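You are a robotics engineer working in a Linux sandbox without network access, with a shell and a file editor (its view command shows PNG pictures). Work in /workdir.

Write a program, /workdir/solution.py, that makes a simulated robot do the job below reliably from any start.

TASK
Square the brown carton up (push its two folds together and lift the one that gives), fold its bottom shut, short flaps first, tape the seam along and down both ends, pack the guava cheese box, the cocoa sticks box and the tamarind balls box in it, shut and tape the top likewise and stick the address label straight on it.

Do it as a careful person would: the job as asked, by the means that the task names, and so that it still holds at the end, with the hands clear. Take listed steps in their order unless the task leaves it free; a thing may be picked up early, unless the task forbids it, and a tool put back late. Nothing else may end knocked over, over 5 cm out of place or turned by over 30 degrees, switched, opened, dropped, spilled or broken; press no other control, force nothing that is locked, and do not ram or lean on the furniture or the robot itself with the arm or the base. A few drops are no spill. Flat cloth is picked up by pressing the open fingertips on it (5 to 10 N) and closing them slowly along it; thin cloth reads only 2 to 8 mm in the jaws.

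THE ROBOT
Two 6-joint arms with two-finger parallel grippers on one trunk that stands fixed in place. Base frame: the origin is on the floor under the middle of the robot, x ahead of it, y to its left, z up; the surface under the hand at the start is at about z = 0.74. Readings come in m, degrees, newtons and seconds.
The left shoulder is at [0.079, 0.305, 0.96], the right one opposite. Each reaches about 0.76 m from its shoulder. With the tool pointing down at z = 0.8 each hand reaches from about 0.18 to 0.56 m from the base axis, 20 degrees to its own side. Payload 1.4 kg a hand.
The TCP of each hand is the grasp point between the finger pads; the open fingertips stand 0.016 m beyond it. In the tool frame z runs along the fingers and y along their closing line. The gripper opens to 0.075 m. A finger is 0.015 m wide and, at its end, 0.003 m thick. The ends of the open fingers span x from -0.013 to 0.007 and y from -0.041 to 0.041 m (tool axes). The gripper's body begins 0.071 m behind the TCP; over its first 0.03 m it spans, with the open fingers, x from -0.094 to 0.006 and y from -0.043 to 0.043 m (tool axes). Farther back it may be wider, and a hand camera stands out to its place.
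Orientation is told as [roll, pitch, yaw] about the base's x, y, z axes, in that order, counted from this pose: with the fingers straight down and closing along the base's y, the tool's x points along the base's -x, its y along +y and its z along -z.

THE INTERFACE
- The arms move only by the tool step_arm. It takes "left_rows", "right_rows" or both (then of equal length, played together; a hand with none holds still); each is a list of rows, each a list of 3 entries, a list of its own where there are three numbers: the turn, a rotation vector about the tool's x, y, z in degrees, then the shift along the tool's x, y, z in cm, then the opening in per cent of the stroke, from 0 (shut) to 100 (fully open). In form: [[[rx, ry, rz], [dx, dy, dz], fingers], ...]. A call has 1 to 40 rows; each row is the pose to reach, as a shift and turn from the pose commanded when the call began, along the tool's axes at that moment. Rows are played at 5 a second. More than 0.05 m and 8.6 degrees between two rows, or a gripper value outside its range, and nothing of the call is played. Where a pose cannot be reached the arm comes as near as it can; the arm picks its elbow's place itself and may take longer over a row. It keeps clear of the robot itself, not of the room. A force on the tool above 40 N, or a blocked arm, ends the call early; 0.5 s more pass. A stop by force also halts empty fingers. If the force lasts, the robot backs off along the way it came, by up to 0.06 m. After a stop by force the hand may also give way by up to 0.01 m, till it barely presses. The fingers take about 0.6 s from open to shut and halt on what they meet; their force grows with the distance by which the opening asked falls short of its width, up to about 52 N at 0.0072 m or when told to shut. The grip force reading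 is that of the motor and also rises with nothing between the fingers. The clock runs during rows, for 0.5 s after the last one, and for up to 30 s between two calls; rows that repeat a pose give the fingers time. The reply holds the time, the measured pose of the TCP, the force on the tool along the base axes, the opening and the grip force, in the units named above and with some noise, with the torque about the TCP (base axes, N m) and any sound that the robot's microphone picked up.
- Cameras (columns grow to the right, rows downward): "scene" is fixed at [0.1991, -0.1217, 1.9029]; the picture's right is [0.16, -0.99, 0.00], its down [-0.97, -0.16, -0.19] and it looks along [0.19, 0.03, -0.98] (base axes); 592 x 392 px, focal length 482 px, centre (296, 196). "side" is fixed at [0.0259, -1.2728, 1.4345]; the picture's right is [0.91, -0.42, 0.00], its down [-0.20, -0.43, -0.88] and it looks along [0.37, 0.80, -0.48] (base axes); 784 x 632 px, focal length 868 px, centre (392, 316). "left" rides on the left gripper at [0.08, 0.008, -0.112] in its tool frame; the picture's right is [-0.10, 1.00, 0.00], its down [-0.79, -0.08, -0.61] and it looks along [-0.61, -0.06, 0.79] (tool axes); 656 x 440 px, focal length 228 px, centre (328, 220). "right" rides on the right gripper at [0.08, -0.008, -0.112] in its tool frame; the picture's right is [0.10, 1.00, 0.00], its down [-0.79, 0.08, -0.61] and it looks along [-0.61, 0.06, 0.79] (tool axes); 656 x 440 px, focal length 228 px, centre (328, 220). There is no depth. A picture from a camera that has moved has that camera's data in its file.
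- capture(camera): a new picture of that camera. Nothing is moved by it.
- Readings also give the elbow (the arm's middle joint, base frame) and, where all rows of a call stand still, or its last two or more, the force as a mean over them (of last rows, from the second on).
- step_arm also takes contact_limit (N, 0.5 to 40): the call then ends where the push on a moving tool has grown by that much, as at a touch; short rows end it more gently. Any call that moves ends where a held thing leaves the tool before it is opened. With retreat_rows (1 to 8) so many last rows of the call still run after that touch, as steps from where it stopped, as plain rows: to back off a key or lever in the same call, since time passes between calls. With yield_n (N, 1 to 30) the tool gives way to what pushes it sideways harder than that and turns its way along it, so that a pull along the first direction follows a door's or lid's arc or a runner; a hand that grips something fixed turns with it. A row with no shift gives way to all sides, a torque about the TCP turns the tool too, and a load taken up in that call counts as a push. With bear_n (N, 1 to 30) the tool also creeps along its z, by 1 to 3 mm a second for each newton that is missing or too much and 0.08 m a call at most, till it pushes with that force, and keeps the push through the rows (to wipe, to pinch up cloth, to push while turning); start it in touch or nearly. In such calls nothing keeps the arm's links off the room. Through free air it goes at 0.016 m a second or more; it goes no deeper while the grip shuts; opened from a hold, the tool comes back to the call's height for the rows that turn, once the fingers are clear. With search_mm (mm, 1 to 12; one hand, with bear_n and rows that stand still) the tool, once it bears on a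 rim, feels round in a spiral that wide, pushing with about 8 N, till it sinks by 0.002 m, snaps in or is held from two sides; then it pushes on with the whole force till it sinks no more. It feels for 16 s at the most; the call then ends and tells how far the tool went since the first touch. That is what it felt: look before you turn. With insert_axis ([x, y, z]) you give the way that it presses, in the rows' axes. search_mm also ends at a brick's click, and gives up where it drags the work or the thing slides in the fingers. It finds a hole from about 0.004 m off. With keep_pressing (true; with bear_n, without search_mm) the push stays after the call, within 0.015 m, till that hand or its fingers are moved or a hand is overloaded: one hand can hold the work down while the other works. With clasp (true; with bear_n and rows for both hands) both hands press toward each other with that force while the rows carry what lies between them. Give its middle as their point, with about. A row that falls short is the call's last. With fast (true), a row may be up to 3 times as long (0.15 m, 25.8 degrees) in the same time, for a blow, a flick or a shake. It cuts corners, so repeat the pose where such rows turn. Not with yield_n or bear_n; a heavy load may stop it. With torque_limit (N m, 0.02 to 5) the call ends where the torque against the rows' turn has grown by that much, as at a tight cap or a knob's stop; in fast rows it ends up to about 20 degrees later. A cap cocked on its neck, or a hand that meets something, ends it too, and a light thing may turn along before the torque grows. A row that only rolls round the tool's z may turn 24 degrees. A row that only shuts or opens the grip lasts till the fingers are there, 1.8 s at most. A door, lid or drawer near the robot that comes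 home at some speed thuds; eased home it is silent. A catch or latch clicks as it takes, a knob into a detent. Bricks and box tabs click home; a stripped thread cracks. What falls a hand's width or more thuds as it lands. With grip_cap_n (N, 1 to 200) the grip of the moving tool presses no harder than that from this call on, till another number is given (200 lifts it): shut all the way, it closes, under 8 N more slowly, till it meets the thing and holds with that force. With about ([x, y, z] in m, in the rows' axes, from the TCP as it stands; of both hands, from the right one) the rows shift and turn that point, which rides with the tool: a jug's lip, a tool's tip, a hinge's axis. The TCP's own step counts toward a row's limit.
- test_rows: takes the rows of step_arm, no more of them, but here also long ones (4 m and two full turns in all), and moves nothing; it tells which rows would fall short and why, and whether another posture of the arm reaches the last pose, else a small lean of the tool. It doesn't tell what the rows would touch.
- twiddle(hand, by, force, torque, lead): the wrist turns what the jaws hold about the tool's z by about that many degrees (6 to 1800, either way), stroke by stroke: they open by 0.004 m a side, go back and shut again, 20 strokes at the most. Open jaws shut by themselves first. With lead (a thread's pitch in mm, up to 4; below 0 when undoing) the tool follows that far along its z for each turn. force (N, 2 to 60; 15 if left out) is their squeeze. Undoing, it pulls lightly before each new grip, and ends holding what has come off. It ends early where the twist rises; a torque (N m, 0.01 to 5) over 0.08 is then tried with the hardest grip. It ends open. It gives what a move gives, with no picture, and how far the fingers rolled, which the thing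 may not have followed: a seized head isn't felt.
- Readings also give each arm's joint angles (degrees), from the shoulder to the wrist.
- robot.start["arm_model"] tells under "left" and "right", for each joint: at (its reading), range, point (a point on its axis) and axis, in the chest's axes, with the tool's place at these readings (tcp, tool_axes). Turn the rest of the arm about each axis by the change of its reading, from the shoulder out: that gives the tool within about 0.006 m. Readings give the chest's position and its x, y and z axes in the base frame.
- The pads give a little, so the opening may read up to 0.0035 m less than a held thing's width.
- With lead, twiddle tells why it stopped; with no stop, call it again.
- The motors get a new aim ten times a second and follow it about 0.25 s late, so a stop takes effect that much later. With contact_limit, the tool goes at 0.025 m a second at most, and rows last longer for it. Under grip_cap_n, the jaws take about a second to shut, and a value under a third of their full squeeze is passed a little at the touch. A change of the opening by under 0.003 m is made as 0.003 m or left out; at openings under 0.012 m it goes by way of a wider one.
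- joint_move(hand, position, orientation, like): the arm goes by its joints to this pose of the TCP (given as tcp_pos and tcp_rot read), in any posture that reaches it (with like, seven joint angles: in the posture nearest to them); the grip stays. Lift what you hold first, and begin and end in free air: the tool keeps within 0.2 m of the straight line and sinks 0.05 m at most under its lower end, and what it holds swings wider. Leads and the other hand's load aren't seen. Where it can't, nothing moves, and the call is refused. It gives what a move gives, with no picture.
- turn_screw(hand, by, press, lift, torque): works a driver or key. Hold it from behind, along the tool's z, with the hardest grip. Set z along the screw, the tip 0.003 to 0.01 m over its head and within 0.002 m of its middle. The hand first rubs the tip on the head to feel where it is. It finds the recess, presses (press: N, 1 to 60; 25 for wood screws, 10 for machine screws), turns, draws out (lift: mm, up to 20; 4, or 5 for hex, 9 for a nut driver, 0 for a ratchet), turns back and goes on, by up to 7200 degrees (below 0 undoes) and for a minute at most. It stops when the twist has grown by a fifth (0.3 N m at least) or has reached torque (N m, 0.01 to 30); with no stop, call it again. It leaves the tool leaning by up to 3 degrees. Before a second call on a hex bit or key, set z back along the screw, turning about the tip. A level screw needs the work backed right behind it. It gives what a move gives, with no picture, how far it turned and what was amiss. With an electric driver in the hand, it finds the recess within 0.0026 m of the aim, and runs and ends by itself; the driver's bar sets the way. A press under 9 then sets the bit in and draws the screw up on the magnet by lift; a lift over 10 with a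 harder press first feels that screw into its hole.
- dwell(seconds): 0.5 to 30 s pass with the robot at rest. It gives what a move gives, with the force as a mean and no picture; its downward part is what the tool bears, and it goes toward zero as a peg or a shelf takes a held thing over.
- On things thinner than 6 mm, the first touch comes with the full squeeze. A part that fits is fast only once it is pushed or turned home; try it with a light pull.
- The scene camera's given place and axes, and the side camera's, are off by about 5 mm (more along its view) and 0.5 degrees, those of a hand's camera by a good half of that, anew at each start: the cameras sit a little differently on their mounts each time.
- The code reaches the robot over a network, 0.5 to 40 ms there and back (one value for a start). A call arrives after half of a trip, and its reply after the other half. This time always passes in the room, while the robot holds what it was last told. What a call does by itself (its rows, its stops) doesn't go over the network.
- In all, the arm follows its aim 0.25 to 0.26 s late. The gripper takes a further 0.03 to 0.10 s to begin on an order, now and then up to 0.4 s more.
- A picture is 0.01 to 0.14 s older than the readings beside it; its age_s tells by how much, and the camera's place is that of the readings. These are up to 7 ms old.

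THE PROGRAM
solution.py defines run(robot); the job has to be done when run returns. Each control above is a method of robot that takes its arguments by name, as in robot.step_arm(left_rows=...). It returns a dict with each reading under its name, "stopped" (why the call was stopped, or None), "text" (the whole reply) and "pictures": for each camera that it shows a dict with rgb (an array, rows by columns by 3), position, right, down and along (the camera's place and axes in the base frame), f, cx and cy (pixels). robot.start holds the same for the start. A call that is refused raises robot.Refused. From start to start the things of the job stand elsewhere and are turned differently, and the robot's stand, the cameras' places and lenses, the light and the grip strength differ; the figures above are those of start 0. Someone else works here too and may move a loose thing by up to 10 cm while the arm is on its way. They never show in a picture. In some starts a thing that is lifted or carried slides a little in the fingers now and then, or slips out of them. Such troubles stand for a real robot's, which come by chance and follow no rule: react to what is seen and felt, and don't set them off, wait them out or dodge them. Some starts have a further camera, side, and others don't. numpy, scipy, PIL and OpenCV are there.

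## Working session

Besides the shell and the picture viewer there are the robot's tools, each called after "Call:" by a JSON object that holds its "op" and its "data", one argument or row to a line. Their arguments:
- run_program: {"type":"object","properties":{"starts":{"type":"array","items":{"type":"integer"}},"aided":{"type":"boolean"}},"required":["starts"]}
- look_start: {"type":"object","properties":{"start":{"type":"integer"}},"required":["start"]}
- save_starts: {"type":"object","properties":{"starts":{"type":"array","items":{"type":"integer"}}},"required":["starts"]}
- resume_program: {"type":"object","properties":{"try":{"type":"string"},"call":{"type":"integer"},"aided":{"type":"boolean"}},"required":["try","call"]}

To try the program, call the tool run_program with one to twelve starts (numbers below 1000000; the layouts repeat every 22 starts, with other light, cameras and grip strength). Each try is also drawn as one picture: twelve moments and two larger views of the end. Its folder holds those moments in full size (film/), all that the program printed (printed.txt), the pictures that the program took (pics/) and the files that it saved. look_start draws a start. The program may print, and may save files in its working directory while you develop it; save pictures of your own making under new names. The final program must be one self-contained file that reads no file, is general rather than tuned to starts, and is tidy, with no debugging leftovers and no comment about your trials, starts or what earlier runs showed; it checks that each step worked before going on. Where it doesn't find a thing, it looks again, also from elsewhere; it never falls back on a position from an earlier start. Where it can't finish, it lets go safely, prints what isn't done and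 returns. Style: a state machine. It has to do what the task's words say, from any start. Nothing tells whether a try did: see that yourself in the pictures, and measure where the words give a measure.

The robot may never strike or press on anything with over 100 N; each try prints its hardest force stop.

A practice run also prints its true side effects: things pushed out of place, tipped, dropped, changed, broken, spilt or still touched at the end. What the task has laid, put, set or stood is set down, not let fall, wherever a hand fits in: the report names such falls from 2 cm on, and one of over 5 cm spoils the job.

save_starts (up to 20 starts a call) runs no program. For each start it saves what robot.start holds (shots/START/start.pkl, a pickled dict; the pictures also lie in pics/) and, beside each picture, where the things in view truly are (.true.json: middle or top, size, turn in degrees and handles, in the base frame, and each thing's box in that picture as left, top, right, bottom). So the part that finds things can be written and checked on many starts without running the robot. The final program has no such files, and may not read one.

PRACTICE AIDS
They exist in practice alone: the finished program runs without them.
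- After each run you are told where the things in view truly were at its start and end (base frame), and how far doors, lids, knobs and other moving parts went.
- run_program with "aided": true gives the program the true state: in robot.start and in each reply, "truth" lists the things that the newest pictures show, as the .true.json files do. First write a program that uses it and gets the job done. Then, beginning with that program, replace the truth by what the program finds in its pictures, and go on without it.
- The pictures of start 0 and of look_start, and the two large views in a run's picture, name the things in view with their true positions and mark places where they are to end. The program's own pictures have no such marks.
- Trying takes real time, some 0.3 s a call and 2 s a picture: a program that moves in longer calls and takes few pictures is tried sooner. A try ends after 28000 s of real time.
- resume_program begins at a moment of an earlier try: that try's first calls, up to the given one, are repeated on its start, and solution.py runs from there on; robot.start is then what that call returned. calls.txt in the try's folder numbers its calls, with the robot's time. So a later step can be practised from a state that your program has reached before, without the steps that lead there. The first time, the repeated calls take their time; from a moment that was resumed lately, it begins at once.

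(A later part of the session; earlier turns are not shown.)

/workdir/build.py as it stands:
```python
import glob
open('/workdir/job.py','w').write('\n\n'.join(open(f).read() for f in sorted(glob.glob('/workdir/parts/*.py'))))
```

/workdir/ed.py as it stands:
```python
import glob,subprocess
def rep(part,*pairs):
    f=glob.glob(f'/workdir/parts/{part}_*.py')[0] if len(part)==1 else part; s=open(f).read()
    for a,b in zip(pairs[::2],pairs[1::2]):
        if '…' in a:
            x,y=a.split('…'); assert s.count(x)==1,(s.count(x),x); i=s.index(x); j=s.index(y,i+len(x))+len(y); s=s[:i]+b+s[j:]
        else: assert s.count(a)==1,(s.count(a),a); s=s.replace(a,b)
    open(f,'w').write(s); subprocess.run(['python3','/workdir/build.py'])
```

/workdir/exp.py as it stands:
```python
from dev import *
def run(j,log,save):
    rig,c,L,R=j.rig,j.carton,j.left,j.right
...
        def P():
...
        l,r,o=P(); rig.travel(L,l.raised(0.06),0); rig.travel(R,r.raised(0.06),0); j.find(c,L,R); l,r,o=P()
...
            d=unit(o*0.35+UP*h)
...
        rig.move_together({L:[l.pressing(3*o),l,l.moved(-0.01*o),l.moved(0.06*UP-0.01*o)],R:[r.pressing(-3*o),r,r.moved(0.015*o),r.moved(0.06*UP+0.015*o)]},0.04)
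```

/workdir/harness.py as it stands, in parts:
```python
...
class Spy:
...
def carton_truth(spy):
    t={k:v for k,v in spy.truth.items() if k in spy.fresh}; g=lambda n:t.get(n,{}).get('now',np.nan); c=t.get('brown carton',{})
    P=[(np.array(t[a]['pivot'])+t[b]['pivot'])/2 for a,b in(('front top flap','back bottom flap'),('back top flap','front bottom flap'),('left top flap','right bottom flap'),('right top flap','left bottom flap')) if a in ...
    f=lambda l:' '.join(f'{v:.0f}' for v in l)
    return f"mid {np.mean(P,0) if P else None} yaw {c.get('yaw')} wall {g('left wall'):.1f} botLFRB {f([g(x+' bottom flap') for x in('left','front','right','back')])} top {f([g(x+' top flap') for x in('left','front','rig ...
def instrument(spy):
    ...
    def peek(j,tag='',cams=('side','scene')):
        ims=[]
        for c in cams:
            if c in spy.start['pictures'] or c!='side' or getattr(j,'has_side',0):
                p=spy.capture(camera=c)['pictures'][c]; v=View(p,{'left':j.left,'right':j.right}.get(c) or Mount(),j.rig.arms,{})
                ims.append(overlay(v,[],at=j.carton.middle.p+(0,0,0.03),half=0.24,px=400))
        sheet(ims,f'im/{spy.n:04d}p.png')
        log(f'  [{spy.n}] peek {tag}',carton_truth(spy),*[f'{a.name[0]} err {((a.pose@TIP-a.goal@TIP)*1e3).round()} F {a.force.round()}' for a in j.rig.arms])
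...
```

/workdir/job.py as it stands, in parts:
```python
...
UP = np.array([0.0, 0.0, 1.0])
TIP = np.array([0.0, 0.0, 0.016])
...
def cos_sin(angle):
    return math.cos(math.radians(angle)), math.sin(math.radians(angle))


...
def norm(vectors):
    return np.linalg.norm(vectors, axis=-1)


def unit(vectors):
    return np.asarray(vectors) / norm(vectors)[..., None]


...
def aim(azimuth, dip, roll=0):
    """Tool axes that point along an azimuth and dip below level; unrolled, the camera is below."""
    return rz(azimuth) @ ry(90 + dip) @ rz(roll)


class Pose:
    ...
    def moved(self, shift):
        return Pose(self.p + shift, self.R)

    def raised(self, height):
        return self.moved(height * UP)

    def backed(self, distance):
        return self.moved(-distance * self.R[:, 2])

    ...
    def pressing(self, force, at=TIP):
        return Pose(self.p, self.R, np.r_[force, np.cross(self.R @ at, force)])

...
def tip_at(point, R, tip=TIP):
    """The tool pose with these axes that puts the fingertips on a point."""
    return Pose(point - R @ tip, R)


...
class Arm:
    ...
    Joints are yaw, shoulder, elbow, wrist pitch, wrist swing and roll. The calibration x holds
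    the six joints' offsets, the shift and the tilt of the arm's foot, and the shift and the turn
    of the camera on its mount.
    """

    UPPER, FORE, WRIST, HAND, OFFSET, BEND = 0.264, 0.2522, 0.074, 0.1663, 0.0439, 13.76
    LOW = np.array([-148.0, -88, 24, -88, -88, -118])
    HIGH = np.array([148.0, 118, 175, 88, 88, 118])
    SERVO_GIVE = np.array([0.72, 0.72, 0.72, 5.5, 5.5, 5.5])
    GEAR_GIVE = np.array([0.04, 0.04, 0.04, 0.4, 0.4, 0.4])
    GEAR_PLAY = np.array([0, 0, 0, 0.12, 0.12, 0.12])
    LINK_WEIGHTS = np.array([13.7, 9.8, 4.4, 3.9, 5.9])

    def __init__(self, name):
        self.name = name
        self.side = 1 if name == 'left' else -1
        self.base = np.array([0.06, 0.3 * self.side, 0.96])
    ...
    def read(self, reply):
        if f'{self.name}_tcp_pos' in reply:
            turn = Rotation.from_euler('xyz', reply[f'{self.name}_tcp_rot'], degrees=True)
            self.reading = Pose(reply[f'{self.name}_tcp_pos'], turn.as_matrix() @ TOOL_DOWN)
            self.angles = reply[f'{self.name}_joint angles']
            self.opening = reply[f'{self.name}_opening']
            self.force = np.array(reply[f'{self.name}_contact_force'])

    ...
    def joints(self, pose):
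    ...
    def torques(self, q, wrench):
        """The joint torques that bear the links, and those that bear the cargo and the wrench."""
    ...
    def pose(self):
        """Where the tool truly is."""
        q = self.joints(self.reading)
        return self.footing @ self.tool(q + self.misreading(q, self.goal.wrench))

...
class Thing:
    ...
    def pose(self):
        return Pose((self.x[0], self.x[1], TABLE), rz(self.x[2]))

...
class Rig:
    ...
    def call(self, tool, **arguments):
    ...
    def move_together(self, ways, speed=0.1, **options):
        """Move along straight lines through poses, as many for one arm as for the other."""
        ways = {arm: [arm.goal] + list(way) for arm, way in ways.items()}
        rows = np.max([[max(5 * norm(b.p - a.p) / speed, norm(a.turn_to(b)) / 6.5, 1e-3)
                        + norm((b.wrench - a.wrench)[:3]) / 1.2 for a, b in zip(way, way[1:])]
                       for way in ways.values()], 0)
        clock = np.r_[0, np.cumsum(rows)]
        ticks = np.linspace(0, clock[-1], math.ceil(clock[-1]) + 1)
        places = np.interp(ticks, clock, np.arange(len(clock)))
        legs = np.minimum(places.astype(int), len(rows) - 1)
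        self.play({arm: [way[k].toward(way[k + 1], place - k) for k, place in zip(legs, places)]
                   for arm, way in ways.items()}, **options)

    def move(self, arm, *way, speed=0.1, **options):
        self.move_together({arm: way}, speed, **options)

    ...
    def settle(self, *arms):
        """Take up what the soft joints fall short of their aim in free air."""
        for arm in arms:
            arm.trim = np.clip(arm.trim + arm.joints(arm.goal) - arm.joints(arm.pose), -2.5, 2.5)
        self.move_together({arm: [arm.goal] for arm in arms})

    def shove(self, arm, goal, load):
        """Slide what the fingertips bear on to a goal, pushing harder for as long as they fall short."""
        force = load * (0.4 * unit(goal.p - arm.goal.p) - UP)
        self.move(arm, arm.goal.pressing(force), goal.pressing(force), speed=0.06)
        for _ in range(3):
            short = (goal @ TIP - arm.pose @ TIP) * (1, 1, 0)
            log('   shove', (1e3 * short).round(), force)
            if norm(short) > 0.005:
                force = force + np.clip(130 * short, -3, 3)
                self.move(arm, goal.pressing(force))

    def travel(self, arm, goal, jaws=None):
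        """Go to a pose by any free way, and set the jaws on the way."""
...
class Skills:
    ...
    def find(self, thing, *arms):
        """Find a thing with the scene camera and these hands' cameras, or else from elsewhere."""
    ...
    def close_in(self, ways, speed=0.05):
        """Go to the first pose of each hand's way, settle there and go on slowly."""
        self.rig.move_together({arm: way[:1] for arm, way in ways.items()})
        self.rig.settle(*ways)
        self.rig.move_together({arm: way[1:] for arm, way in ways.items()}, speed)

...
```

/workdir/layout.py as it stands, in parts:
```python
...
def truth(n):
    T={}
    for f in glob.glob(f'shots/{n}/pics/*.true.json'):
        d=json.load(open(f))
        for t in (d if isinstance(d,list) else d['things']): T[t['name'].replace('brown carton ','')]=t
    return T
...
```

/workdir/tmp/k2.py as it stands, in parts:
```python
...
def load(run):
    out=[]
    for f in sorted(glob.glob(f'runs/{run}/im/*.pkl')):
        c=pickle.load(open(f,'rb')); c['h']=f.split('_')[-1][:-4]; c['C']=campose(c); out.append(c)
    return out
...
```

```bash
cd /workdir && cat parts/h_*.py && cat exp.py dry.py
```

```text
# ------------------------------------------------------------------------------ the job

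class Job(Skills):
    """The states of the job. Each looks at how things stand, and does what is left to do."""

    def __init__(self, robot):
        super().__init__(robot)
        self.bench = self.squaring_place = self.turning_spot = self.zones = self.gun_home = None

    # -------------------------------------------------------------------------- getting ready

    def survey(self):
        """Find all things, and calibrate the arms and the cameras on them."""
        rig, world = self.rig, self.world
        self.park(*rig.arms)
        views = [rig.look(rig.scene)]
        world.find_table(views)
        for thing in world.things:
            world.locate(thing, views)
        for arm in rig.arms:
            for pose in self.survey_poses(arm):
                rig.travel(arm, pose)
                views.append(rig.look(arm))
            self.park(arm)
        fingers = [fingertip_term([view for view in views if view.owner is arm]) for arm in rig.arms]
        if self.carton.on_table or world.locate(self.carton, views):
            world.calibrate(views, [self.carton], (30, 20, 12, 8, 5), fingers)
        missing = [thing for thing in world.things if not world.locate(thing, views)]
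        if missing or not world.locate_label(views):
            raise Trouble(f'the {(missing + [self.label])[0].name} is not to be seen')
        world.orient_flat_carton(views)
        world.calibrate(views, world.things + [self.label], (6, 4, 3, 2, 2), fingers)
        world.find_table(views)
        for arm in rig.arms:
            arm.goal = arm.pose
        self.gun_home = self.gun.pose

    def survey_poses(self, arm, count=10):
        """Poses well above the table, in postures that differ as much as they can."""
        random, obstacles = np.random.default_rng(), self.world.obstacles(floor=TABLE + 0.08)
        sights = [self.carton, self.carton, self.gun if arm is self.right else self.world.feeder]
        targets = [thing.pose.p for thing in sights if thing.on_table] or [BEST_BENCH]
        poses = (viewpoint(random.choice(targets), aim(*random.uniform((-110, 15, -150), (110, 90, 150))),
                           random.uniform(0.25, 0.42)) for _ in range(4000))
        poses = list(itertools.islice((pose for pose in poses if self.rig.ease(arm, [pose], obstacles) > 25), 60))
        q = np.array([arm.joints(pose) for pose in [arm.goal] + poses])
        distances, chosen, tour = norm(q[:, None] - q), [0], [0]
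        for _ in range(count):
            chosen.append(distances[chosen].min(0).argmax())
        while set(chosen) - set(tour):
            tour.append(min(set(chosen) - set(tour), key=lambda k: distances[tour[-1], k]))
        return [poses[k - 1] for k in tour[1:]]

    def lay_out(self):
        """Choose where to square the carton and where to work on it, clear of what has to stay."""
        rig, world, carton = self.rig, self.world, self.carton
        loose = [carton, self.gun, *world.boxes]
        obstacles, standing = world.obstacles(loose), world.obstacles(loose, floor=TABLE - 0.1)
        places = [Pose(spot, rz(BENCH_YAW)) for spot in by_distance(grid(BEST_BENCH, 0.06, 0.15, 0.01), BEST_BENCH)]

        def ease(place, points, ways):
            return min(1000 * standing.gap(placed(place, points)) - 12, 1000 * world.depth_on_top(place.p) - 90,
                       *[rig.ease(arm, way, obstacles) for arm, way in ways.items()])

        def bench_ease(place):
            hands = {arm: [place.raised(0.075) @ clasp_grips(arm)[10]] for arm in rig.arms}
            return ease(place, lattice((-0.11, -0.14, 0), (0.11, 0.14, 0.15)), hands)

        def squaring_ease(place):
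            return ease(place, lattice((-0.2, -0.125, 0), (0.25, 0.125, 0.07)),
                        {self.left: [(place @ FOLD_STOP).raised(0.03)]})

        self.bench = choose(places, bench_ease, 'find room to work')
        self.squaring_place = choose(places, squaring_ease, 'find room to square the carton')
        goal = self.flat_goal.p
        self.turning_spot = choose(
            by_distance(grid(goal, 0.14, 0.14, 0.02), goal),
            lambda spot: min(min(1000 * standing.gap(placed(pose, FLAT_SHEET)), 1000 * world.depth_on_top(pose.p) - 60)
                             for pose in self.sliding_path(spot)[1:]), 'turn the flat carton', 25)
        self.zones = [self.bench @ block((-0.2, -0.16, 0), (0.25, 0.16, 0.2)),
                      self.squaring_place @ block((-0.18, -0.15, 0), (0.35, 0.15, 0.2))]

    @property
    def flat_goal(self):
        return self.squaring_place @ Pose((Carton.WIDTH / 2, 0, 0))

    def sliding_path(self, spot):
        """The flat carton's poses on its way: to a spot, round on it, and on to its goal."""
        start, goal = self.carton.pose, self.flat_goal
        corners = [start, Pose(spot, start.R), Pose(spot, goal.R), goal]
        if norm(start.turn_to(goal)) < 10:
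            corners = [start, goal]
        return [start] + [a.toward(b, share) for a, b in zip(corners, corners[1:]) for share in np.linspace(0.2, 1, 5)]

    def make_room(self):
        """Move the boxes out of the carton's way, and the gun to where it can be taken up."""
        rig, gun = self.rig, self.gun
        zones = self.zones + [pose @ block((-0.21, -0.155, 0), (0.21, 0.155, 0.1))
                              for pose in self.sliding_path(self.turning_spot)[1:]]
        for box in sorted(self.world.boxes, key=lambda box: box.x[0]):
            if Solids(zones).gap(placed(box.pose, box.balls)) < -0.008:
                spots = by_distance(grid((0.35, 0.15), 0.2, 0.3, 0.02), HANDOVER)
                self.carry_box(box, itertools.islice(self.free_places(box, zones, spots, range(-90, 270, 30)), 200))
        obstacles = self.world.obstacles(but=[gun])

        def takeable(place):
            return rig.ease(self.right, [(place @ gun.GRIP).raised(height) for height in (0, HOVER)], obstacles, GUN_JAWS)

        if takeable(gun.pose) < 4 or Solids(zones).gap(placed(gun.pose, gun.balls)) < -0.008:
            places = self.free_places(gun, zones, grid(gun.x, 0.1, 0.12, 0.02), gun.x[2] + np.arange(0, 66, 5), 0.015)
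            places = sorted(places, key=lambda place: norm(np.r_[place.p - gun.pose.p, gun.pose.turn_to(place) / 600]))
            self.slide_gun(itertools.islice((place for place in places if takeable(place) > 9), 20))
            raise Moved('the tape gun has been moved')

    def slide_carton(self):
        """Slide and turn the flat carton, stroke by stroke, to where it is to be squared."""
        for _ in range(16):
            turn = self.carton.pose.turn_to(self.flat_goal)[2]
            spot, tolerance = (self.turning_spot, 0.04) if abs(turn) > 6 else (self.flat_goal.p, 0.012)
            if norm(self.carton.pose.p - spot) > tolerance:
                self.drag(spot)
            elif abs(turn) > 6:
                self.nudge(turn)
            else:
                return
        raise Trouble('the flat carton does not come to its place')

    def drag(self, spot):
        """Drag the flat carton under two fingertips to a spot."""
        rig, carton, arm = self.rig, self.carton, self.right
        obstacles = self.world.obstacles(but=[carton])

        def way(shift):
            return [arm.upright(place + (shift, 0, 0.009)) for place in (carton.pose.p, spot)]

        shift = choose((0, -0.03, -0.06, -0.09), lambda shift: rig.ease(arm, way(shift), obstacles), 'drag the carton')
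        self.park(self.left)
        self.approach(carton, {arm: way(shift)[0].raised(HOVER)}, FULL_OPENING)
        first, last = way(shift)
        self.close_in({arm: [first.raised(0.015), first]}, 0.03)
        rig.shove(arm, last, 4)
        rig.move(arm, last, last.raised(HOVER))
        carton.x[:2] = spot[:2]
        self.find(carton, arm)

    def nudge(self, turn):
        """Turn the flat carton by a part of an angle, pushing at its edge next to a corner."""
        rig, carton = self.rig, self.carton
        obstacles, standing = (self.world.obstacles([carton], floor) for floor in (TABLE - 0.01, TABLE - 0.1))

        def stroke(arm, point, inward, angle):
            pivot = Pose(np.cross(UP, inward) * 0.11 ** 2 / np.cross(point, inward)[2])
            places = [carton.pose @ pivot.turned(rz(share * angle)) @ pivot.inverse() for share in np.linspace(0, 1, 5)]
            tips = [places[0] @ (point - 0.028 * inward)] + [place @ (point - 0.002 * inward) for place in places]
            return places, [arm.upright(tip + 0.002 * UP) for tip in tips]

        def ease(option):
            places, way = stroke(*option)
            return min(rig.ease(option[0], way + [way[0].raised(HOVER), way[-1].raised(HOVER)], obstacles, 0),
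                       1000 * self.world.depth_on_top(places[-1].p) - 50,
                       *[1000 * standing.gap(placed(place, FLAT_SHEET)) for place in places[1:]])

        sense = np.sign(turn)
        pushes = [(arm, end * np.array(point), end * np.array(inward)) for arm in rig.arms[::-1] for end in (1, -1)
                  for point, inward in (((0.145, -0.122 * sense, 0), (0, sense, 0)), ((0.177, 0.095 * sense, 0), (-1, 0, 0)))]
        pushes.sort(key=lambda push: norm(stroke(*push, 20 * sense)[0][-1].p - self.turning_spot))
        option = choose([(*push, sense * min(abs(turn), most)) for most in (35, 20, 10) for push in pushes],
                        ease, 'turn the flat carton', 12)
        arm = option[0]
        self.park(rig.other(arm))
        self.approach(carton, {arm: stroke(*option)[1][0].raised(HOVER)}, 0)
        places, way = stroke(*option)
        self.close_in({arm: [way[0].raised(0.012)] + way})
        rig.move(arm, way[-1].raised(HOVER))
        carton.put(places[-1])
        self.find(carton, arm)

    # -------------------------------------------------------------------------- the carton

    def square(self):
        """Push the two folds together and lift the one that gives, then bend it past square."""
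        rig, carton, left, right = self.rig, self.carton, self.left, self.right

        def notch(corner, push=0, down=0):
            return (base @ notch_grip(corner)).pressing(base.R @ (-push, 0, -down))

        base = carton.base
        if carton.corner < 60:
            self.approach(carton, {left: (base @ FOLD_STOP).raised(HOVER), right: notch(0).raised(HOVER)}, NOTCH)
            base = carton.base
            stop, outward = base @ FOLD_STOP, base.R[:, 0]
            left.jaws = 0
            self.close_in({left: [stop.moved(0.012 * (UP - outward)), stop.moved(-0.012 * outward), stop],
                           right: [notch(0).moved(0.012 * UP + 0.02 * outward), notch(0).moved(0.02 * outward), notch(0)]}, 0.03)
            stages = [(0, 10, 0), (10, 10, -1), (20, 10, 0), (35, 9, 1), (50, 8, 2), (65, 6, 3), (80, 4, 4), (85, 0, 7)]
            for part in (stages[:1], stages[1:3], stages[3:6], stages[6:]):
                rig.move_together({left: [stop.pressing(push * outward - 2 * UP) for _, push, _ in part],
                                   right: [notch(*stage) for stage in part]}, 0.04)
                self.peek(part[-1])
            carton.shear(85)
            rig.move(left, stop.backed(0.02), stop.backed(0.08))
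            self.face(left, carton.middle.p, distances=(0.42, 0.46))
            self.find(carton, left)
        bend = 138
        rig.move(right, *[notch(corner, 3, 7) for corner in np.linspace(85, bend, 6)], speed=0.04)
        self.peek(bend)
        rig.move(right, *[notch(corner).raised(0.002) for corner in np.linspace(bend, 90, 5)], notch(85).backed(0.06), speed=0.06)
        carton.shear(90)
        self.find(carton, left, right)

    def clasp(self, place, tumble=False):
        """Carry the carton between both hands to a place, tumbling it away by a quarter turn."""
        rig, carton = self.rig, self.carton
        after = carton.tumbled() if tumble else copy.deepcopy(carton)
        after.put(place)
        obstacles = self.world.obstacles(but=[carton])

        def path():
            start, end = Pose(carton.middle.p, carton.pose.R), Pose(after.middle.p, place.R @ rx(-90 * tumble))
            high = [pose.raised(TABLE + 0.16 - pose.p[2] if tumble else 0.012) for pose in (start, end)]
            over = Pose(high[1].p, end.R @ rx(90 * tumble))
            return [start, high[0], *[over.toward(high[1], share) for share in np.linspace(0, 1, 7)], end.raised(0.01), end]

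        grips = {arm: choose(clasp_grips(arm),
                             lambda grip: rig.ease(arm, [pose @ grip for pose in path()], obstacles, CLASP_JAWS),
                             'clasp the carton', 20) for arm in rig.arms}

        def hand(arm, middle, gap, force=0):
            inward = arm.side * middle.R[:, 0]
            return (middle.moved(-gap * inward) @ grips[arm]).pressing(force * inward)

        self.approach(carton, {arm: hand(arm, path()[0].raised(0.02), 0.04) for arm in rig.arms}, CLASP_JAWS)
        middles = path()
        self.close_in({arm: [hand(arm, middles[0], gap) for gap in (0.012, 0)] for arm in rig.arms})
        rig.move_together({arm: [hand(arm, middle, 0, CLASP_FORCE) for middle in middles] for arm in rig.arms}, 0.06)
        carton.x, carton.lying = after.x, after.lying
        self.peek('clasped')
        rig.move_together({arm: [hand(arm, middles[-1], gap) for gap in (0, 0.04)] for arm in rig.arms}, 0.05)
        self.find(carton, *rig.arms)

    def stand_up(self):
        self.clasp(self.bench, tumble=True)

    def look_over(self):
        for arm in self.rig.arms:
            self.face(arm, self.carton.rim.p)
        self.find(self.carton, *self.rig.arms)


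BEST_BENCH = np.array([0.425, -0.11, TABLE])
BENCH_YAW = -94
HANDOVER = np.array([0.33, 0.06, TABLE])
FLAT_SHEET = lattice((-0.178, -0.122, 0), (0.178, 0.122, 0))
NOTCH = 0.022
FOLD_STOP = tip_at((-Carton.LENGTH / 2 - 0.007, 0, 0.002), aim(0, 60, -90))
CLASP_JAWS, CLASP_FORCE = 0.06, 5


def notch_grip(corner):
    """The pose with one fingertip on each side of the free fold, over the wall on the table."""
    slope = np.interp(corner, (70, 140), (40, 19))
    c, s = cos_sin(corner)
    inset = NOTCH * (cos_sin(corner + slope)[1] / s if corner > 90 - slope else 1 / cos_sin(slope)[0])
    point = (Carton.LENGTH / 2 + Carton.WIDTH * c + Carton.CARD - inset, 0, max(Carton.WIDTH * s + 2 * Carton.CARD, 0.0165))
    axes = aim(180, 90 - slope, 90)
    return tip_at(point, axes, TIP + (0, math.copysign(NOTCH / 2, axes[2, 1]), 0))


def clasp_grips(arm):
    """A hand's poses with its fingertips on the middle of its end wall, tilted toward the robot."""
    if arm.side > 0:
        options, edge = [aim(0, 30)], -0.006
    else:
        options, edge = [aim(180, dip, 180) for dip in (38, 44, 32)], 0.004
    wall = (-arm.side * (Carton.LENGTH / 2 + Carton.CARD), 0, 0)
    return [Pose(R=rx(tilt)) @ tip_at(wall, axes, TIP + (edge, 0, 0)) for tilt in range(14, 88, 4) for axes in options]


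STATES = [('survey the table', Job.survey),
          ('lay out the work', Job.lay_out),
          ('make room', Job.make_room),
          ('slide the flat carton into reach', Job.slide_carton),
          ('square the carton up', Job.square),
          ('stand it on its top', Job.stand_up),
          ('look', Job.look_over)]
from dev import *
def run(j,log,save):
    rig,c,L,R=j.rig,j.carton,j.left,j.right
    for dl,dr in((70,70),(78,64),(64,78),(88,72),(74,52)):
        def P():
            b=c.base; return b@tip_at((-0.109,0,0.002),aim(0,dl,-90)),b@tip_at((0.249,0,0.002),aim(180,dr,90)),b.R[:,0]
        l,r,o=P(); rig.travel(L,l.raised(0.06),0); rig.travel(R,r.raised(0.06),0); j.find(c,L,R); l,r,o=P()
        j.close_in({L:[l.moved(0.012*(UP-o)),l.moved(-0.012*o),l],R:[r.moved(0.012*(UP+o)),r.moved(0.012*o),r]},0.03)
        for f,h in((7,0),(13,0.004),(13,0.02),(13,0.045)):
            d=unit(o*0.35+UP*h)
            rig.move_together({L:[l.pressing(f*d)],R:[r.raised(h).pressing(-f*d+0.5*UP)]},0.03); j.peek((dl,dr,f,h),('side',))
        rig.move_together({L:[l.pressing(3*o),l,l.moved(-0.01*o),l.moved(0.06*UP-0.01*o)],R:[r.pressing(-3*o),r,r.moved(0.015*o),r.moved(0.06*UP+0.015*o)]},0.04)
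"""Kinematic dry run from a state pickle: python3 dry.py runs/X/st/N.pkl [first state] [stop]"""
import sys,traceback
from dev import *
def fake(j):
    rig=j.rig; worst={}
    def play(s,paths,**o):
        n=len(next(iter(paths.values()))); j.clock+=n/5+0.5; j.calls+=1
        where=next(f'{t.name}:{t.lineno}' for t in traceback.extract_stack()[::-1] if t.filename.endswith('job.py') and not hasattr(Rig,t.name) and t.name not in('close_in',))
        O=s.world.obstacles(but=[j.carton]); C=Solids(j.carton.bulk())
        def note(k,v,lim):
            if v<lim: worst[where,k]=min(round(v,1),worst.get((where,k),99))
        for i in range(n):
            B={}
            for a in s.arms:
                if a in paths:
                    P=paths[a][i]; o_=a.order(P)
                    note(a.name+' step',min(50-1e3*norm(o_.p-a.sent.p),8.6-norm(a.sent.turn_to(o_))),0); a.goal=P; a.sent=o_; a.reading=a.order(P.moved(0))
                    q=a.joints(o_); note(a.name+' slack',min((q-a.LOW).min(),(a.HIGH-q).min()),1); note(a.name+' room',1e3*s.room(a,a.joints(P),O),-1.5 if not where.startswith('take') else -99)
                B[a]=a.balls(a.joints(a.goal))
            note('arms',1e3*ball_gap(*B.values()),5)
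        for a in paths: a.opening=a.jaws or j.fake_opening(a,where)
    Rig.play=play; Rig.get_in_step=lambda s,a:None; Rig.look=lambda s,o:None; Job.peek=lambda *a,**k:None; job.log=lambda *a:None
    Skills.find=lambda s,t,*a:[]
    j.fake_opening=lambda a,where:0.02 if a.load is j.gun else 0.045 if where.startswith('take') or a.load else 0.002
    j.clock=j.calls=0
    return worst
def go(f,first=None,stop=None,verbose=True):
    j,name,n,T=pickle.load(open(f,'rb')); worst=fake(j); names=[s[0] for s in STATES]; out=[]
    for name,fn,*args in STATES[names.index(first or name):]:
        if name==stop: break
        t=time.time(); c=j.clock
        try:
            for _ in range(6):
                try: fn(j,*args); break
                except Moved as e: pass
            else: raise Trouble('endless')
        except Trouble as e: out.append(f'  TROUBLE {name}: {e} {[(t.name,t.lineno) for t in traceback.extract_tb(e.__traceback__)[1:-1]]}'); break
        if verbose or time.time()-t>25: out.append(f'  {name}: cpu {time.time()-t:.0f} sim {j.clock-c:.0f}')
    print(f,'bench',j.bench and j.bench.p[:2],'sq',j.squaring_place and j.squaring_place.p[:2],f'{j.clock:.0f}s {j.calls} calls',*out,*[f'  {k} {v}' for k,v in worst.items()],sep='\n' if verbose else ' ')
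    return j
if __name__=='__main__':
    fs=[a for a in sys.argv[1:] if a.endswith('.pkl')]
    for f in fs: go(f,*[a for a in sys.argv[1:] if a not in fs],verbose=len(fs)==1)
```

```bash
cd /workdir && python3 - <<'E'
s=open('harness.py').read()
s=s.replace("wall {f([g('left wall')])}","wall {g('left wall'):.1f}")
open('harness.py','w').write(s)
E
cat > exp.py <<'E'
from dev import *
def run(j,log,save):
    rig,c,L,R=j.rig,j.carton,j.left,j.right
    for dl,dr,zr in((55,55,0.0075),(55,55,0.006),(55,55,0.009),(45,55,0.0075),(55,55,0.0045)):
        def P():
            b=c.base; return b@tip_at((-0.109,0,0.0015),aim(0,dl,-90)),b@tip_at((0.249,0,zr),aim(180,dr,90)),b.R[:,0]
        l,r,o=P(); rig.travel(L,l.raised(0.06),0); rig.travel(R,r.raised(0.06),0); j.find(c,L,R); l,r,o=P()
        j.close_in({L:[l.moved(0.012*(UP-o)),l.moved(-0.012*o)],R:[r.moved(0.012*(UP+o)),r.moved(0.012*o)]},0.03)
        rig.settle(R); rig.move_together({L:[l],R:[r]},0.03); j.peek('touch',('side','right'))
        for f,h in((7,0),(12,0.012),(17,0.03)):
            d=unit(o*0.35+UP*h)
            rig.move_together({L:[l.pressing(f*d-UP)],R:[r.raised(h).pressing(-f*d+0.3*UP)]},0.03); j.peek((dl,dr,zr,f,h),('side',))
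        if rig.robot.truth['left wall']['now']>5: break
        rig.move_together({L:[l.pressing(3*o),l,l.moved(-0.01*o),l.moved(0.06*UP-0.01*o)],R:[r.pressing(-3*o),r,r.moved(0.015*o),r.moved(0.06*UP+0.015*o)]},0.04)
E
EXP=1 ./R 064_start0 120; python3 - <<'E'
import json,glob
f=glob.glob('/workdir/shots/0/**/*side*.true.json',recursive=True)[0]
T=json.load(open(f))
T=T if isinstance(T,list) else T.get('things',T)
for t in T:
    if 'carton' in t['name'] and 'flap' not in t['name']: print(t)
E
```

```text
/workdir/runs/064_start0/st/120.pkl
{'name': 'brown carton', 'centre': [0.417, -0.239, 0.742], 'size': [0.21, 0.101, 0.004], 'yaw': -63.0, 'tilt': 0, 'foot_top_z': [0.74, 0.743]}
{'name': 'brown carton inside', 'top': [0.377, -0.259, 0.813], 'size': [0.198, 0.128], 'yaw': -63.0}
{'name': 'brown carton left wall', 'centre': [0.401, -0.207, 0.748], 'moves': 'turns', 'axis': [-0.89, -0.46, 0.0], 'pivot': [0.433, -0.27, 0.749], 'now': 2.0, 'shut_open': [90.0, 0.0], 'box': [270, 333, 379, 387]}
{'name': 'brown carton back wall', 'centre': [0.481, -0.363, 0.751], 'moves': 'turns', 'axis': [-0.89, -0.46, 0.0], 'pivot': [0.53, -0.456, 0.749], 'now': 178.0, 'shut_open': [90.0, 0.0], 'box': [337, 358, 502, 444]}
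```

Call:
{"op": "resume_program", "data": {
  "try": "064_start0",
  "call": 120,
  "aided": true
}}

```text
start 0: the program ran to its end; ended at 199 s after 20 calls; force stops 0; side effects: parcel is still touched; parcel back is still touched; parcel left is still touched; picture: runs/067_start0/film.png
truly, at the start (base frame, m): brown carton middle [0.417, -0.239, 0.742], turned -63.0 degrees; guava cheese box middle [0.467, -0.025, 0.756], turned -93.0 degrees; brown carton inside top [0.377, -0.259, 0.813], turned -63.0 degrees; cocoa sticks box middle [0.634, -0.162, 0.758], turned -8.0 degrees; tamarind balls box middle [0.324, -0.055, 0.759], turned 12.0 degrees; address label middle [0.603, 0.012, 0.815], turned -104.0 degrees; brown carton left bottom flap middle [0.327, -0.245, 0.748], turned to 0.0 degrees (shut 90.0, open 0.0); brown carton front bottom flap middle [0.34, -0.278, 0.742], turned to 0.0 degrees (shut 90.0, open 0.0); brown carton left wall middle [0.401, -0.207, 0.748], turned to 2.0 degrees (shut 90.0, open 0.0); brown carton back bottom flap middle [0.405, -0.403, 0.751], turned to 0.0 degrees (shut 90.0, open 0.0); brown carton right bottom flap middle [0.424, -0.432, 0.744], turned to -0.0 degrees (shut 90.0, open 0.0); brown carton back wall middle [0.481, -0.363, 0.751], turned to 178.0 degrees (shut 90.0, open 0.0); brown carton left top flap middle [0.474, -0.17, 0.748], turned to 0.0 degrees (shut 90.0, open 0.0); brown carton front top flap middle [0.493, -0.199, 0.742], turned to 0.0 degrees (shut 90.0, open 0.0); brown carton back top flap middle [0.558, -0.323, 0.751], turned to 0.0 degrees (shut 90.0, open 0.0); brown carton right top flap middle [0.571, -0.356, 0.744], turned to -0.0 degrees (shut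 90.0, open 0.0)
truly, at the end (base frame, m): brown carton middle [0.383, -0.117, 0.742], turned -91.0 degrees; guava cheese box middle [0.432, 0.126, 0.756], turned -60.0 degrees; brown carton inside top [0.338, -0.117, 0.814], turned -91.0 degrees; cocoa sticks box middle [0.634, -0.162, 0.758], turned -8.0 degrees; tamarind balls box middle [0.332, 0.106, 0.759], turned -31.0 degrees; address label middle [0.603, 0.012, 0.815], turned -104.0 degrees; brown carton left wall middle [0.383, -0.081, 0.756], turned to 8.6 degrees (shut 90.0, open 0.0); brown carton right wall middle [0.38, -0.292, 0.752], turned to 8.6 degrees (shut 90.0, open 0.0); brown carton left top flap middle [0.466, -0.082, 0.756], turned to 0.3 degrees (shut 90.0, open 0.0); brown carton left bottom flap middle [0.301, -0.08, 0.756], turned to 0.0 degrees (shut 90.0, open 0.0); brown carton right bottom flap middle [0.298, -0.291, 0.752], turned to -0.0 degrees (shut 90.0, open 0.0); brown carton back wall middle [0.381, -0.256, 0.767], turned to 171.4 degrees (shut 90.0, open 0.0); brown carton back bottom flap middle [0.295, -0.254, 0.767], turned to 0.0 degrees (shut 90.0, open 0.0); brown carton front top flap middle [0.469, -0.118, 0.742], turned to 0.1 degrees (shut 90.0, open 0.0); brown carton front bottom flap middle [0.297, -0.116, 0.742], turned to 0.1 degrees (shut 90.0, open 0.0); brown carton back top flap middle [0.467, -0.257, 0.767], turned to 0.0 degrees (shut 90.0, open 0.0)
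truly, parts that move: brown carton left bottom flap turns from 90 (shut) to 0 (open) degrees: 0 at the start, 0 to 0 on the way, 0 at the end; brown carton front bottom flap turns from 90 (shut) to 0 (open) degrees: 0 at the start, 0 to 0.1 on the way, 0.1 at the end; brown carton left wall turns from 90 (shut) to 0 (open) degrees: 2 at the start, 2 to 8.6 on the way, 8.6 at the end; brown carton back bottom flap turns from 90 (shut) to 0 (open) degrees: 0 at the start, 0 to 0 on the way, 0 at the end; brown carton right bottom flap turns from 90 (shut) to 0 (open) degrees: -0 at the start, -0 to -0 on the way, -0 at the end; brown carton back wall turns from 90 (shut) to 0 (open) degrees: 178 at the start, 171.4 to 178 on the way, 171.4 at the end; brown carton left top flap turns from 90 (shut) to 0 (open) degrees: 0 at the start, 0 to 0.3 on the way, 0.3 at the end; brown carton front top flap turns from 90 (shut) to 0 (open) degrees: 0 at the start, 0 to 0.1 on the way, 0.1 at the end
```

```bash
cd /workdir && W=230 ./G
```

```text
== runs/067_start0
  [127] brown  0.99 [ 0.384 -0.182] -90 2 0 0 0 0 0 0 0 0 | mid [ 0.385 -0.186  0.746] yaw -91.0 wall 2.0 botLFRB 0 0 -0 0 top 0 0 -0 0
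  [134] peek touch mid [ 0.385 -0.186  0.746] yaw -91.0 wall 2.0 botLFRB 0 0 -0 0 top 0 0 -0 0 l err [-1.  1. -0.] F [-5.  2.  3.] r err [-2. -2. -3.] F [ 5. -4. -3.]
  [136] peek (55, 55, 0.0075, 7, 0) mid [ 0.385 -0.186  0.746] yaw -91.0 wall 2.0 botLFRB 0 0 -0 0 top 0 0 nan 0 l err [-1. -5.  1.] F [ 1. 13.  2.] r err [-2.  5. -2.] F [ -3. -10.   4.]
  [138] peek (55, 55, 0.0075, 12, 0.012) mid [ 0.383 -0.187  0.748] yaw -91.0 wall 3.5 botLFRB 0 0 -0 0 top 0 0 nan 0 l err [-3. -7.  2.] F [ 1. 20.  0.] r err [ -3.   5. -10.] F [ -4. -17.   2.]
  [140] peek (55, 55, 0.0075, 17, 0.03) mid [ 0.382 -0.186  0.754] yaw -91.0 wall 8.6 botLFRB 0 0 -0 0 top 0 0 nan 0 l err [-4. -7.  3.] F [11. 23. -5.] r err [ -4.   8. -16.] F [  2. -28.   0.]
```

```bash
cd /workdir && cat > exp.py <<'E'
from dev import *
def run(j,log,save):
    rig,c,L,R=j.rig,j.carton,j.left,j.right
    def ident():
        rep=rig.call('dwell',seconds=0.5)
        for a in rig.arms:
            q=a.joints(a.reading); w=np.r_[rep[a.name+'_contact_force'],rep[a.name+'_torque']]
            log('      ',a.name[0],'dq',(a.joints(a.sent)-q).round(1),'tau',-a.torques(q,w)[1].round(2),'ff',a.torques(q,a.goal.wrench)[1].round(2))
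    dl,dr,zr=55,55,0.0075
    def P(t=2):
        b=c.base; cc,s=cos_sin(t)
        return b@tip_at((-0.109,0,0.0015),aim(0,dl,-90)),b@tip_at((0.109+0.14*cc,0,zr-0.0049+0.14*s),aim(180,dr,90)),b.R@unit((0.21+0.14*cc,0,0.14*s))
    l,r,o=P(); rig.travel(L,l.raised(0.06),0); rig.travel(R,r.raised(0.06),0); j.find(c,L,R); l,r,o=P()
    j.close_in({L:[l.moved(0.012*(UP-o)),l.moved(-0.012*o)],R:[r.moved(0.012*(UP+o)),r.moved(0.012*o)]},0.03)
    rig.settle(R); rig.move_together({L:[l],R:[r]},0.03); ident()
    for t,f in((2,11),(15,11),(30,8),(45,5),(65,4),(90,3),(115,3),(138,3),(110,0),(85,0)):
        l,r,d=P(t)
        rig.move_together({L:[l.pressing(f*o-UP)],R:[r.pressing(-f*d+0.3*UP)]},0.03); j.peek((t,f),('side',))
        if t in(2,30,90): ident()
    rig.move(R,r.backed(0.05)); j.peek('end',('side',))
E
```

```text
(no output)
```

Call:
{"op": "resume_program", "data": {
  "try": "064_start0",
  "call": 120,
  "aided": true
}}

```text
start 0: the program ran to its end; ended at 219 s after 31 calls; force stops 1, the hardest at 44 N; side effects: parcel back is still touched; parcel left is still touched; picture: runs/068_start0/film.png
truly, at the start (base frame, m): brown carton middle [0.417, -0.239, 0.742], turned -63.0 degrees; guava cheese box middle [0.467, -0.025, 0.756], turned -93.0 degrees; brown carton inside top [0.377, -0.259, 0.813], turned -63.0 degrees; cocoa sticks box middle [0.634, -0.162, 0.758], turned -8.0 degrees; tamarind balls box middle [0.324, -0.055, 0.759], turned 12.0 degrees; address label middle [0.603, 0.012, 0.815], turned -104.0 degrees; brown carton left bottom flap middle [0.327, -0.245, 0.748], turned to 0.0 degrees (shut 90.0, open 0.0); brown carton front bottom flap middle [0.34, -0.278, 0.742], turned to 0.0 degrees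 (shut 90.0, open 0.0); brown carton left wall middle [0.401, -0.207, 0.748], turned to 2.0 degrees (shut 90.0, open 0.0); brown carton back bottom flap middle [0.405, -0.403, 0.751], turned to 0.0 degrees (shut 90.0, open 0.0); brown carton right bottom flap middle [0.424, -0.432, 0.744], turned to -0.0 degrees (shut 90.0, open 0.0); brown carton back wall middle [0.481, -0.363, 0.751], turned to 178.0 degrees (shut 90.0, open 0.0); brown carton left top flap middle [0.474, -0.17, 0.748], turned to 0.0 degrees (shut 90.0, open 0.0); brown carton front top flap middle [0.493, -0.199, 0.742], turned to 0.0 degrees (shut 90.0, open 0.0); brown carton back top flap middle [0.558, -0.323, 0.751], turned to 0.0 degrees (shut 90.0, open 0.0); brown carton right top flap middle [0.571, -0.356, 0.744], turned to -0.0 degrees (shut 90.0, open 0.0)
truly, at the end (base frame, m): brown carton middle [0.367, -0.151, 0.752], turned -98.0 degrees; guava cheese box middle [0.432, 0.126, 0.756], turned -60.0 degrees; brown carton inside top [0.322, -0.152, 0.823], turned -98.0 degrees; cocoa sticks box middle [0.634, -0.162, 0.758], turned -8.0 degrees; tamarind balls box middle [0.332, 0.106, 0.759], turned -31.0 degrees; address label middle [0.603, 0.012, 0.815], turned -104.0 degrees; brown carton left wall middle [0.387, -0.002, 0.817], turned to 135.0 degrees (shut 90.0, open 0.0); brown carton back wall middle [0.379, -0.063, 0.864], turned to 45.0 degrees (shut 90.0, open 0.0); brown carton right wall middle [0.359, -0.212, 0.799], turned to 135.0 degrees (shut 90.0, open 0.0); brown carton left top flap middle [0.469, -0.014, 0.817], turned to 1.3 degrees (shut 90.0, open 0.0); brown carton left bottom flap middle [0.306, 0.009, 0.817], turned to 0.0 degrees (shut 90.0, open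 0.0); brown carton back top flap middle [0.465, -0.075, 0.864], turned to -0.3 degrees (shut 90.0, open 0.0); brown carton right top flap middle [0.441, -0.223, 0.799], turned to -0.0 degrees (shut 90.0, open 0.0); brown carton back bottom flap middle [0.294, -0.052, 0.864], turned to 0.0 degrees (shut 90.0, open 0.0); brown carton right bottom flap middle [0.277, -0.201, 0.799], turned to 0.0 degrees (shut 90.0, open 0.0); brown carton front top flap middle [0.453, -0.163, 0.752], turned to 0.0 degrees (shut 90.0, open 0.0)
truly, parts that move: brown carton left bottom flap turns from 90 (shut) to 0 (open) degrees: 0 at the start, 0 to 0 on the way, 0 at the end; brown carton front bottom flap turns from 90 (shut) to 0 (open) degrees: 0 at the start, 0 to 0.1 on the way, 0.1 at the end; brown carton left wall turns from 90 (shut) to 0 (open) degrees: 2 at the start, 2 to 135 on the way, 135 at the end; brown carton back bottom flap turns from 90 (shut) to 0 (open) degrees: 0 at the start, 0 to 0 on the way, 0 at the end; brown carton right bottom flap turns from 90 (shut) to 0 (open) degrees: -0 at the start, -0 to -0 on the way, 0 at the end; brown carton back wall turns from 90 (shut) to 0 (open) degrees: 178 at the start, 45 to 178 on the way, 45 at the end; brown carton left top flap turns from 90 (shut) to 0 (open) degrees: 0 at the start, 0 to 3.5 on the way, 1.3 at the end; brown carton front top flap turns from 90 (shut) to 0 (open) degrees: 0 at the start, 0 to 0 on the way, 0 at the end
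```

```bash
cd /workdir && W=230 ./G | sed 's/botLFRB.*l err/l err/' && ./M 068_0:p
```

```text
== runs/068_start0
  [127] brown  0.99 [ 0.384 -0.183] -91 2 0 0 0 0 0 0 0 0 | mid [ 0.385 -0.186  0.746] yaw -91.0 wall 2.0 botLFRB 0 0 -0 0 top 0 0 -0 0
       l dq [-0.   0.1 -0.  -0.3  0.2 -0.3] tau [ 0.71  0.03 -1.37 -0.92  0.53 -0.02] ff [0. 0. 0. 0. 0. 0.]
       r dq [ 0.   0.1 -0.5  0.3  0.4  0.2] tau [ 0.67 -0.16  1.07  1.06  0.36  0.18] ff [0. 0. 0. 0. 0. 0.]
  [135] peek (2, 11) mid [ 0.385 -0.187  0.746] yaw -91.0 wall 2.0 l err [-2. -7.  4.] F [ 3. 20.  3.] r err [-3.  7. -4.] F [  1. -21.   6.]
       l dq [-1.2 -0.  -0.5 -7.2 -7.2 -2.7] tau [-6.92 -0.8  -2.83 -1.7  -1.84 -0.59] ff [-3.56 -0.76 -1.9  -1.12 -1.02 -0.35]
       r dq [1.3 0.7 0.4 5.9 9.2 2.6] tau [6.94 3.98 4.06 1.39 2.24 0.62] ff [3.51 0.87 1.61 0.96 1.57 0.38]
  [138] peek (15, 11) mid [ 0.383 -0.185  0.756] yaw -91.0 wall 10.3 l err [-2. -6.  2.] F [ 1. 18.  1.] r err [ -3.   3. -12.] F [  2. -18.  -1.]
  [140] peek (30, 8) mid [ 0.383 -0.18   0.774] yaw -91.0 wall 25.6 l err [-2. -4.  1.] F [-0. 12.  4.] r err [ -4.   0. -11.] F [  2. -13.   1.]
       l dq [-0.6  0.  -0.2 -5.4 -5.9 -2. ] tau [-3.68  0.71 -1.55 -1.32 -0.83 -0.23] ff [-2.6  -0.45 -1.33 -0.81 -0.73 -0.25]
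       r dq [ 0.8 -0.   0.1  3.6  7.8  2.3] tau [3.92 1.37 2.12 1.16 1.81 0.48] ff [2.49 0.82 1.12 0.47 1.04 0.24]
  [143] peek (45, 5) mid [ 0.383 -0.167  0.792] yaw -91.0 wall 43.8 l err [-1. -3.  0.] F [2. 6. 4.] r err [-4.  2. -5.] F [ 4. -9.  1.]
  [145] peek (65, 4) mid [ 0.384 -0.146  0.808] yaw -92.0 wall 65.9 l err [-1. -3. -0.] F [2. 4. 2.] r err [-4.  5. -1.] F [ 4. -5.  2.]
  [147] peek (90, 3) mid [ 0.385 -0.116  0.815] yaw -91.0 wall 91.3 l err [-1. -3. -1.] F [-4.  4.  3.] r err [-2.  5. -1.] F [ 4. -3.  0.]
       l dq [-0.2 -0.   0.2 -1.8 -1.5 -0.7] tau [-0.55 -0.   -1.39 -0.91  0.03 -0.1 ] ff [-0.98  0.1  -0.35 -0.27 -0.2  -0.08]
       r dq [ 0.3 -0.  -0.  -0.7  0.   0.6] tau [1.18 0.63 1.4  0.7  0.12 0.06] ff [ 0.8   0.41  0.29 -0.05  0.22  0.05]
  [150] peek (115, 3) mid [ 0.379 -0.109  0.81 ] yaw -95.0 wall 123.9 l err [ 0. -4. -0.] F [ 1.  3. -1.] r err [-3.  1. -2.] F [-1. -1.  3.]
   [151] stopped in row 10 (right hand): the force on the tool passed its limit at 44 N (the readings are from after the stop); the commanded pose is now the measured one
ve_together
    self.play({arm: [way[k].toward(way[k + 1], place - k) for k, place in zip(legs, places)]
    ~~~~~~~~~^^^^^^^^^^^^^^^^^^^^^^^^^^^^^^^^^^^^^^^^^^^^^^^^^^^^^^^^^^^^^^^^^^^^^^^^^^^^^^^
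               for arm, way in ways.items()}, **options)
               ^^^^^^^^^^^^^^^^^^^^^^^^^^^^^^^^^^^^^^^^^
  File "/workdir/job.py", line 894, in play
    raise Trouble(f'a move was stopped: {stop}')
job.Trouble: a move was stopped: stopped in row 10 (right hand): the force on the tool passed its limit at 44 N (the readings are from after the stop); the commanded pose is now the measured one
```

View /workdir/tmp/a.png

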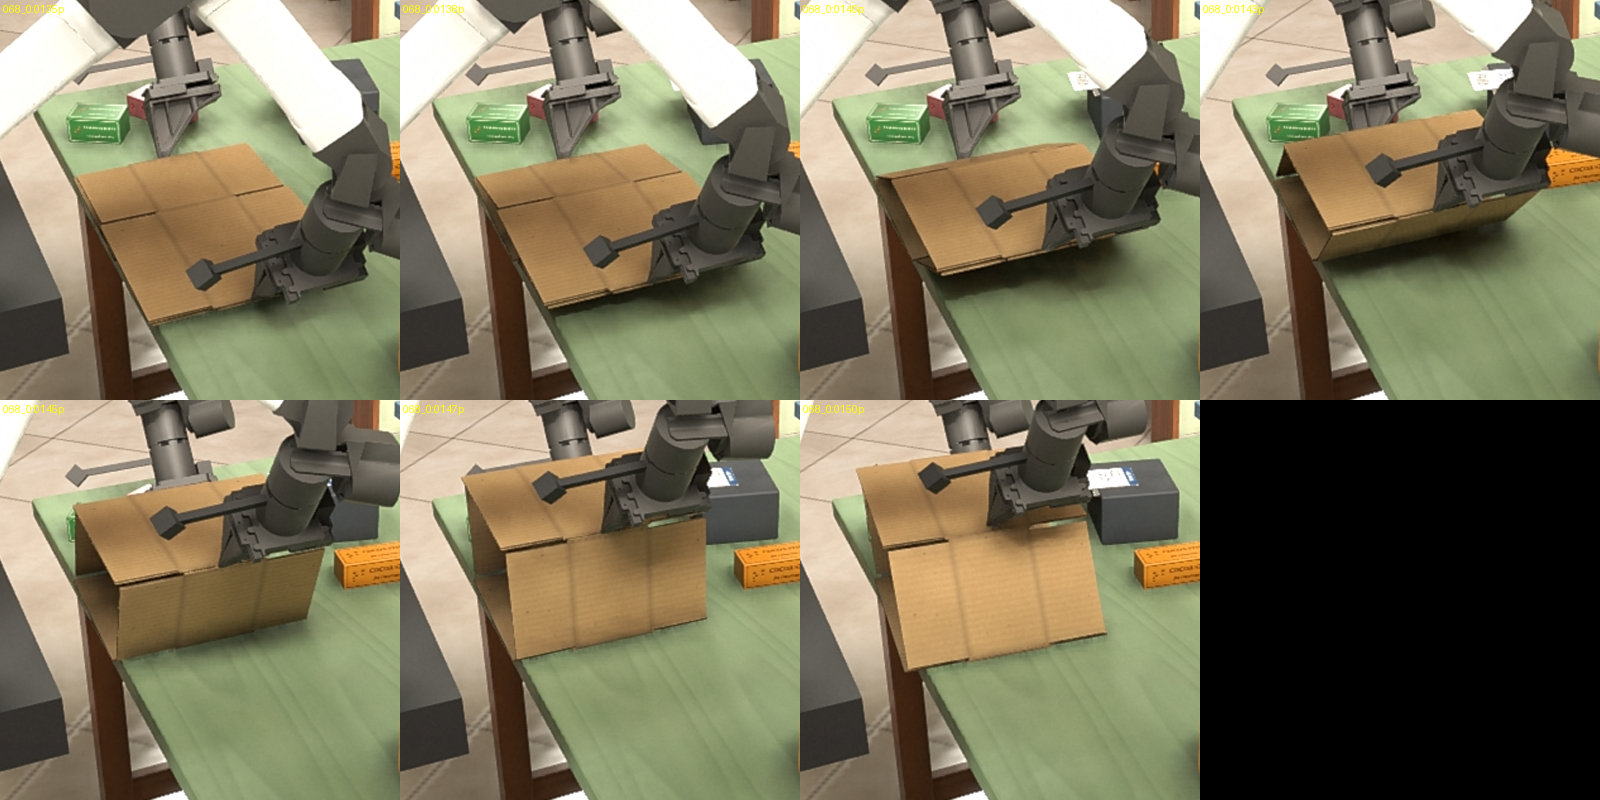

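```bash
cd /workdir && python3 - <<'E'
from ed import rep
rep('b','[0.72, 0.72, 0.72, 5.5, 5.5, 5.5]','[0.2, 0.2, 0.2, 4.2, 4.2, 4.2]')
rep('f',"norm((b.wrench - a.wrench)[:3]) / 1.2","norm((b.wrench - a.wrench)[:3]) / 2","            log('   shove', (1e3 * short).round(), force)\n","","np.clip(130 * short, -3, 3)","np.clip(220 * short, -4, 4)")
rep('h',"rig.shove(arm, last, 4)","rig.shove(arm, last, 6)")
E
cat > exp.py <<'E'
from dev import *
def run(j,log,save):
    rig,c,L,R=j.rig,j.carton,j.left,j.right
    def P(t=2):
        b=c.base; cc,s=cos_sin(t)
        return b@tip_at((-0.109,0,0.0015),aim(0,55,-90)),b@tip_at((0.109+0.14*cc,0,zr-0.0049+0.14*s),aim(180,55,90)),b.R@unit((0.21+0.14*cc,0,0.14*s))
    zr=0.007; l,r,o=P(); rig.travel(L,l.raised(0.06),0); rig.travel(R,r.raised(0.06),0); j.find(c,L,R)
    for zr in (0.003,0.0045,0.006,0.0075,0.009,0.0105,0.012,0.0135):
        l,r,o=P()
        j.close_in({L:[l.moved(0.012*(UP-o)),l.moved(-0.012*o)],R:[r.moved(0.012*(UP+o)),r.moved(0.012*o)]},0.03)
        rig.settle(R); e0=R.pose@TIP-R.goal@TIP; rig.move_together({L:[l],R:[r]},0.03); log(zr,(e0*1e3).round(1),((R.pose@TIP-R.goal@TIP)*1e3).round(1))
        for t,f in((2,14),(9,14)):
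            l,r,d=P(t); rig.move_together({L:[l.pressing(f*o-UP)],R:[r.pressing(-f*d+0.3*UP)]},0.03)
        j.peek((t,f),('side',))
        l,r,o=P()
        rig.move_together({L:[l.pressing(3*o),l,l.moved(-0.01*o)],R:[r.pressing(-3*o),r,r.moved(0.015*o)]},0.04)
E
```

```text
(no output)
```

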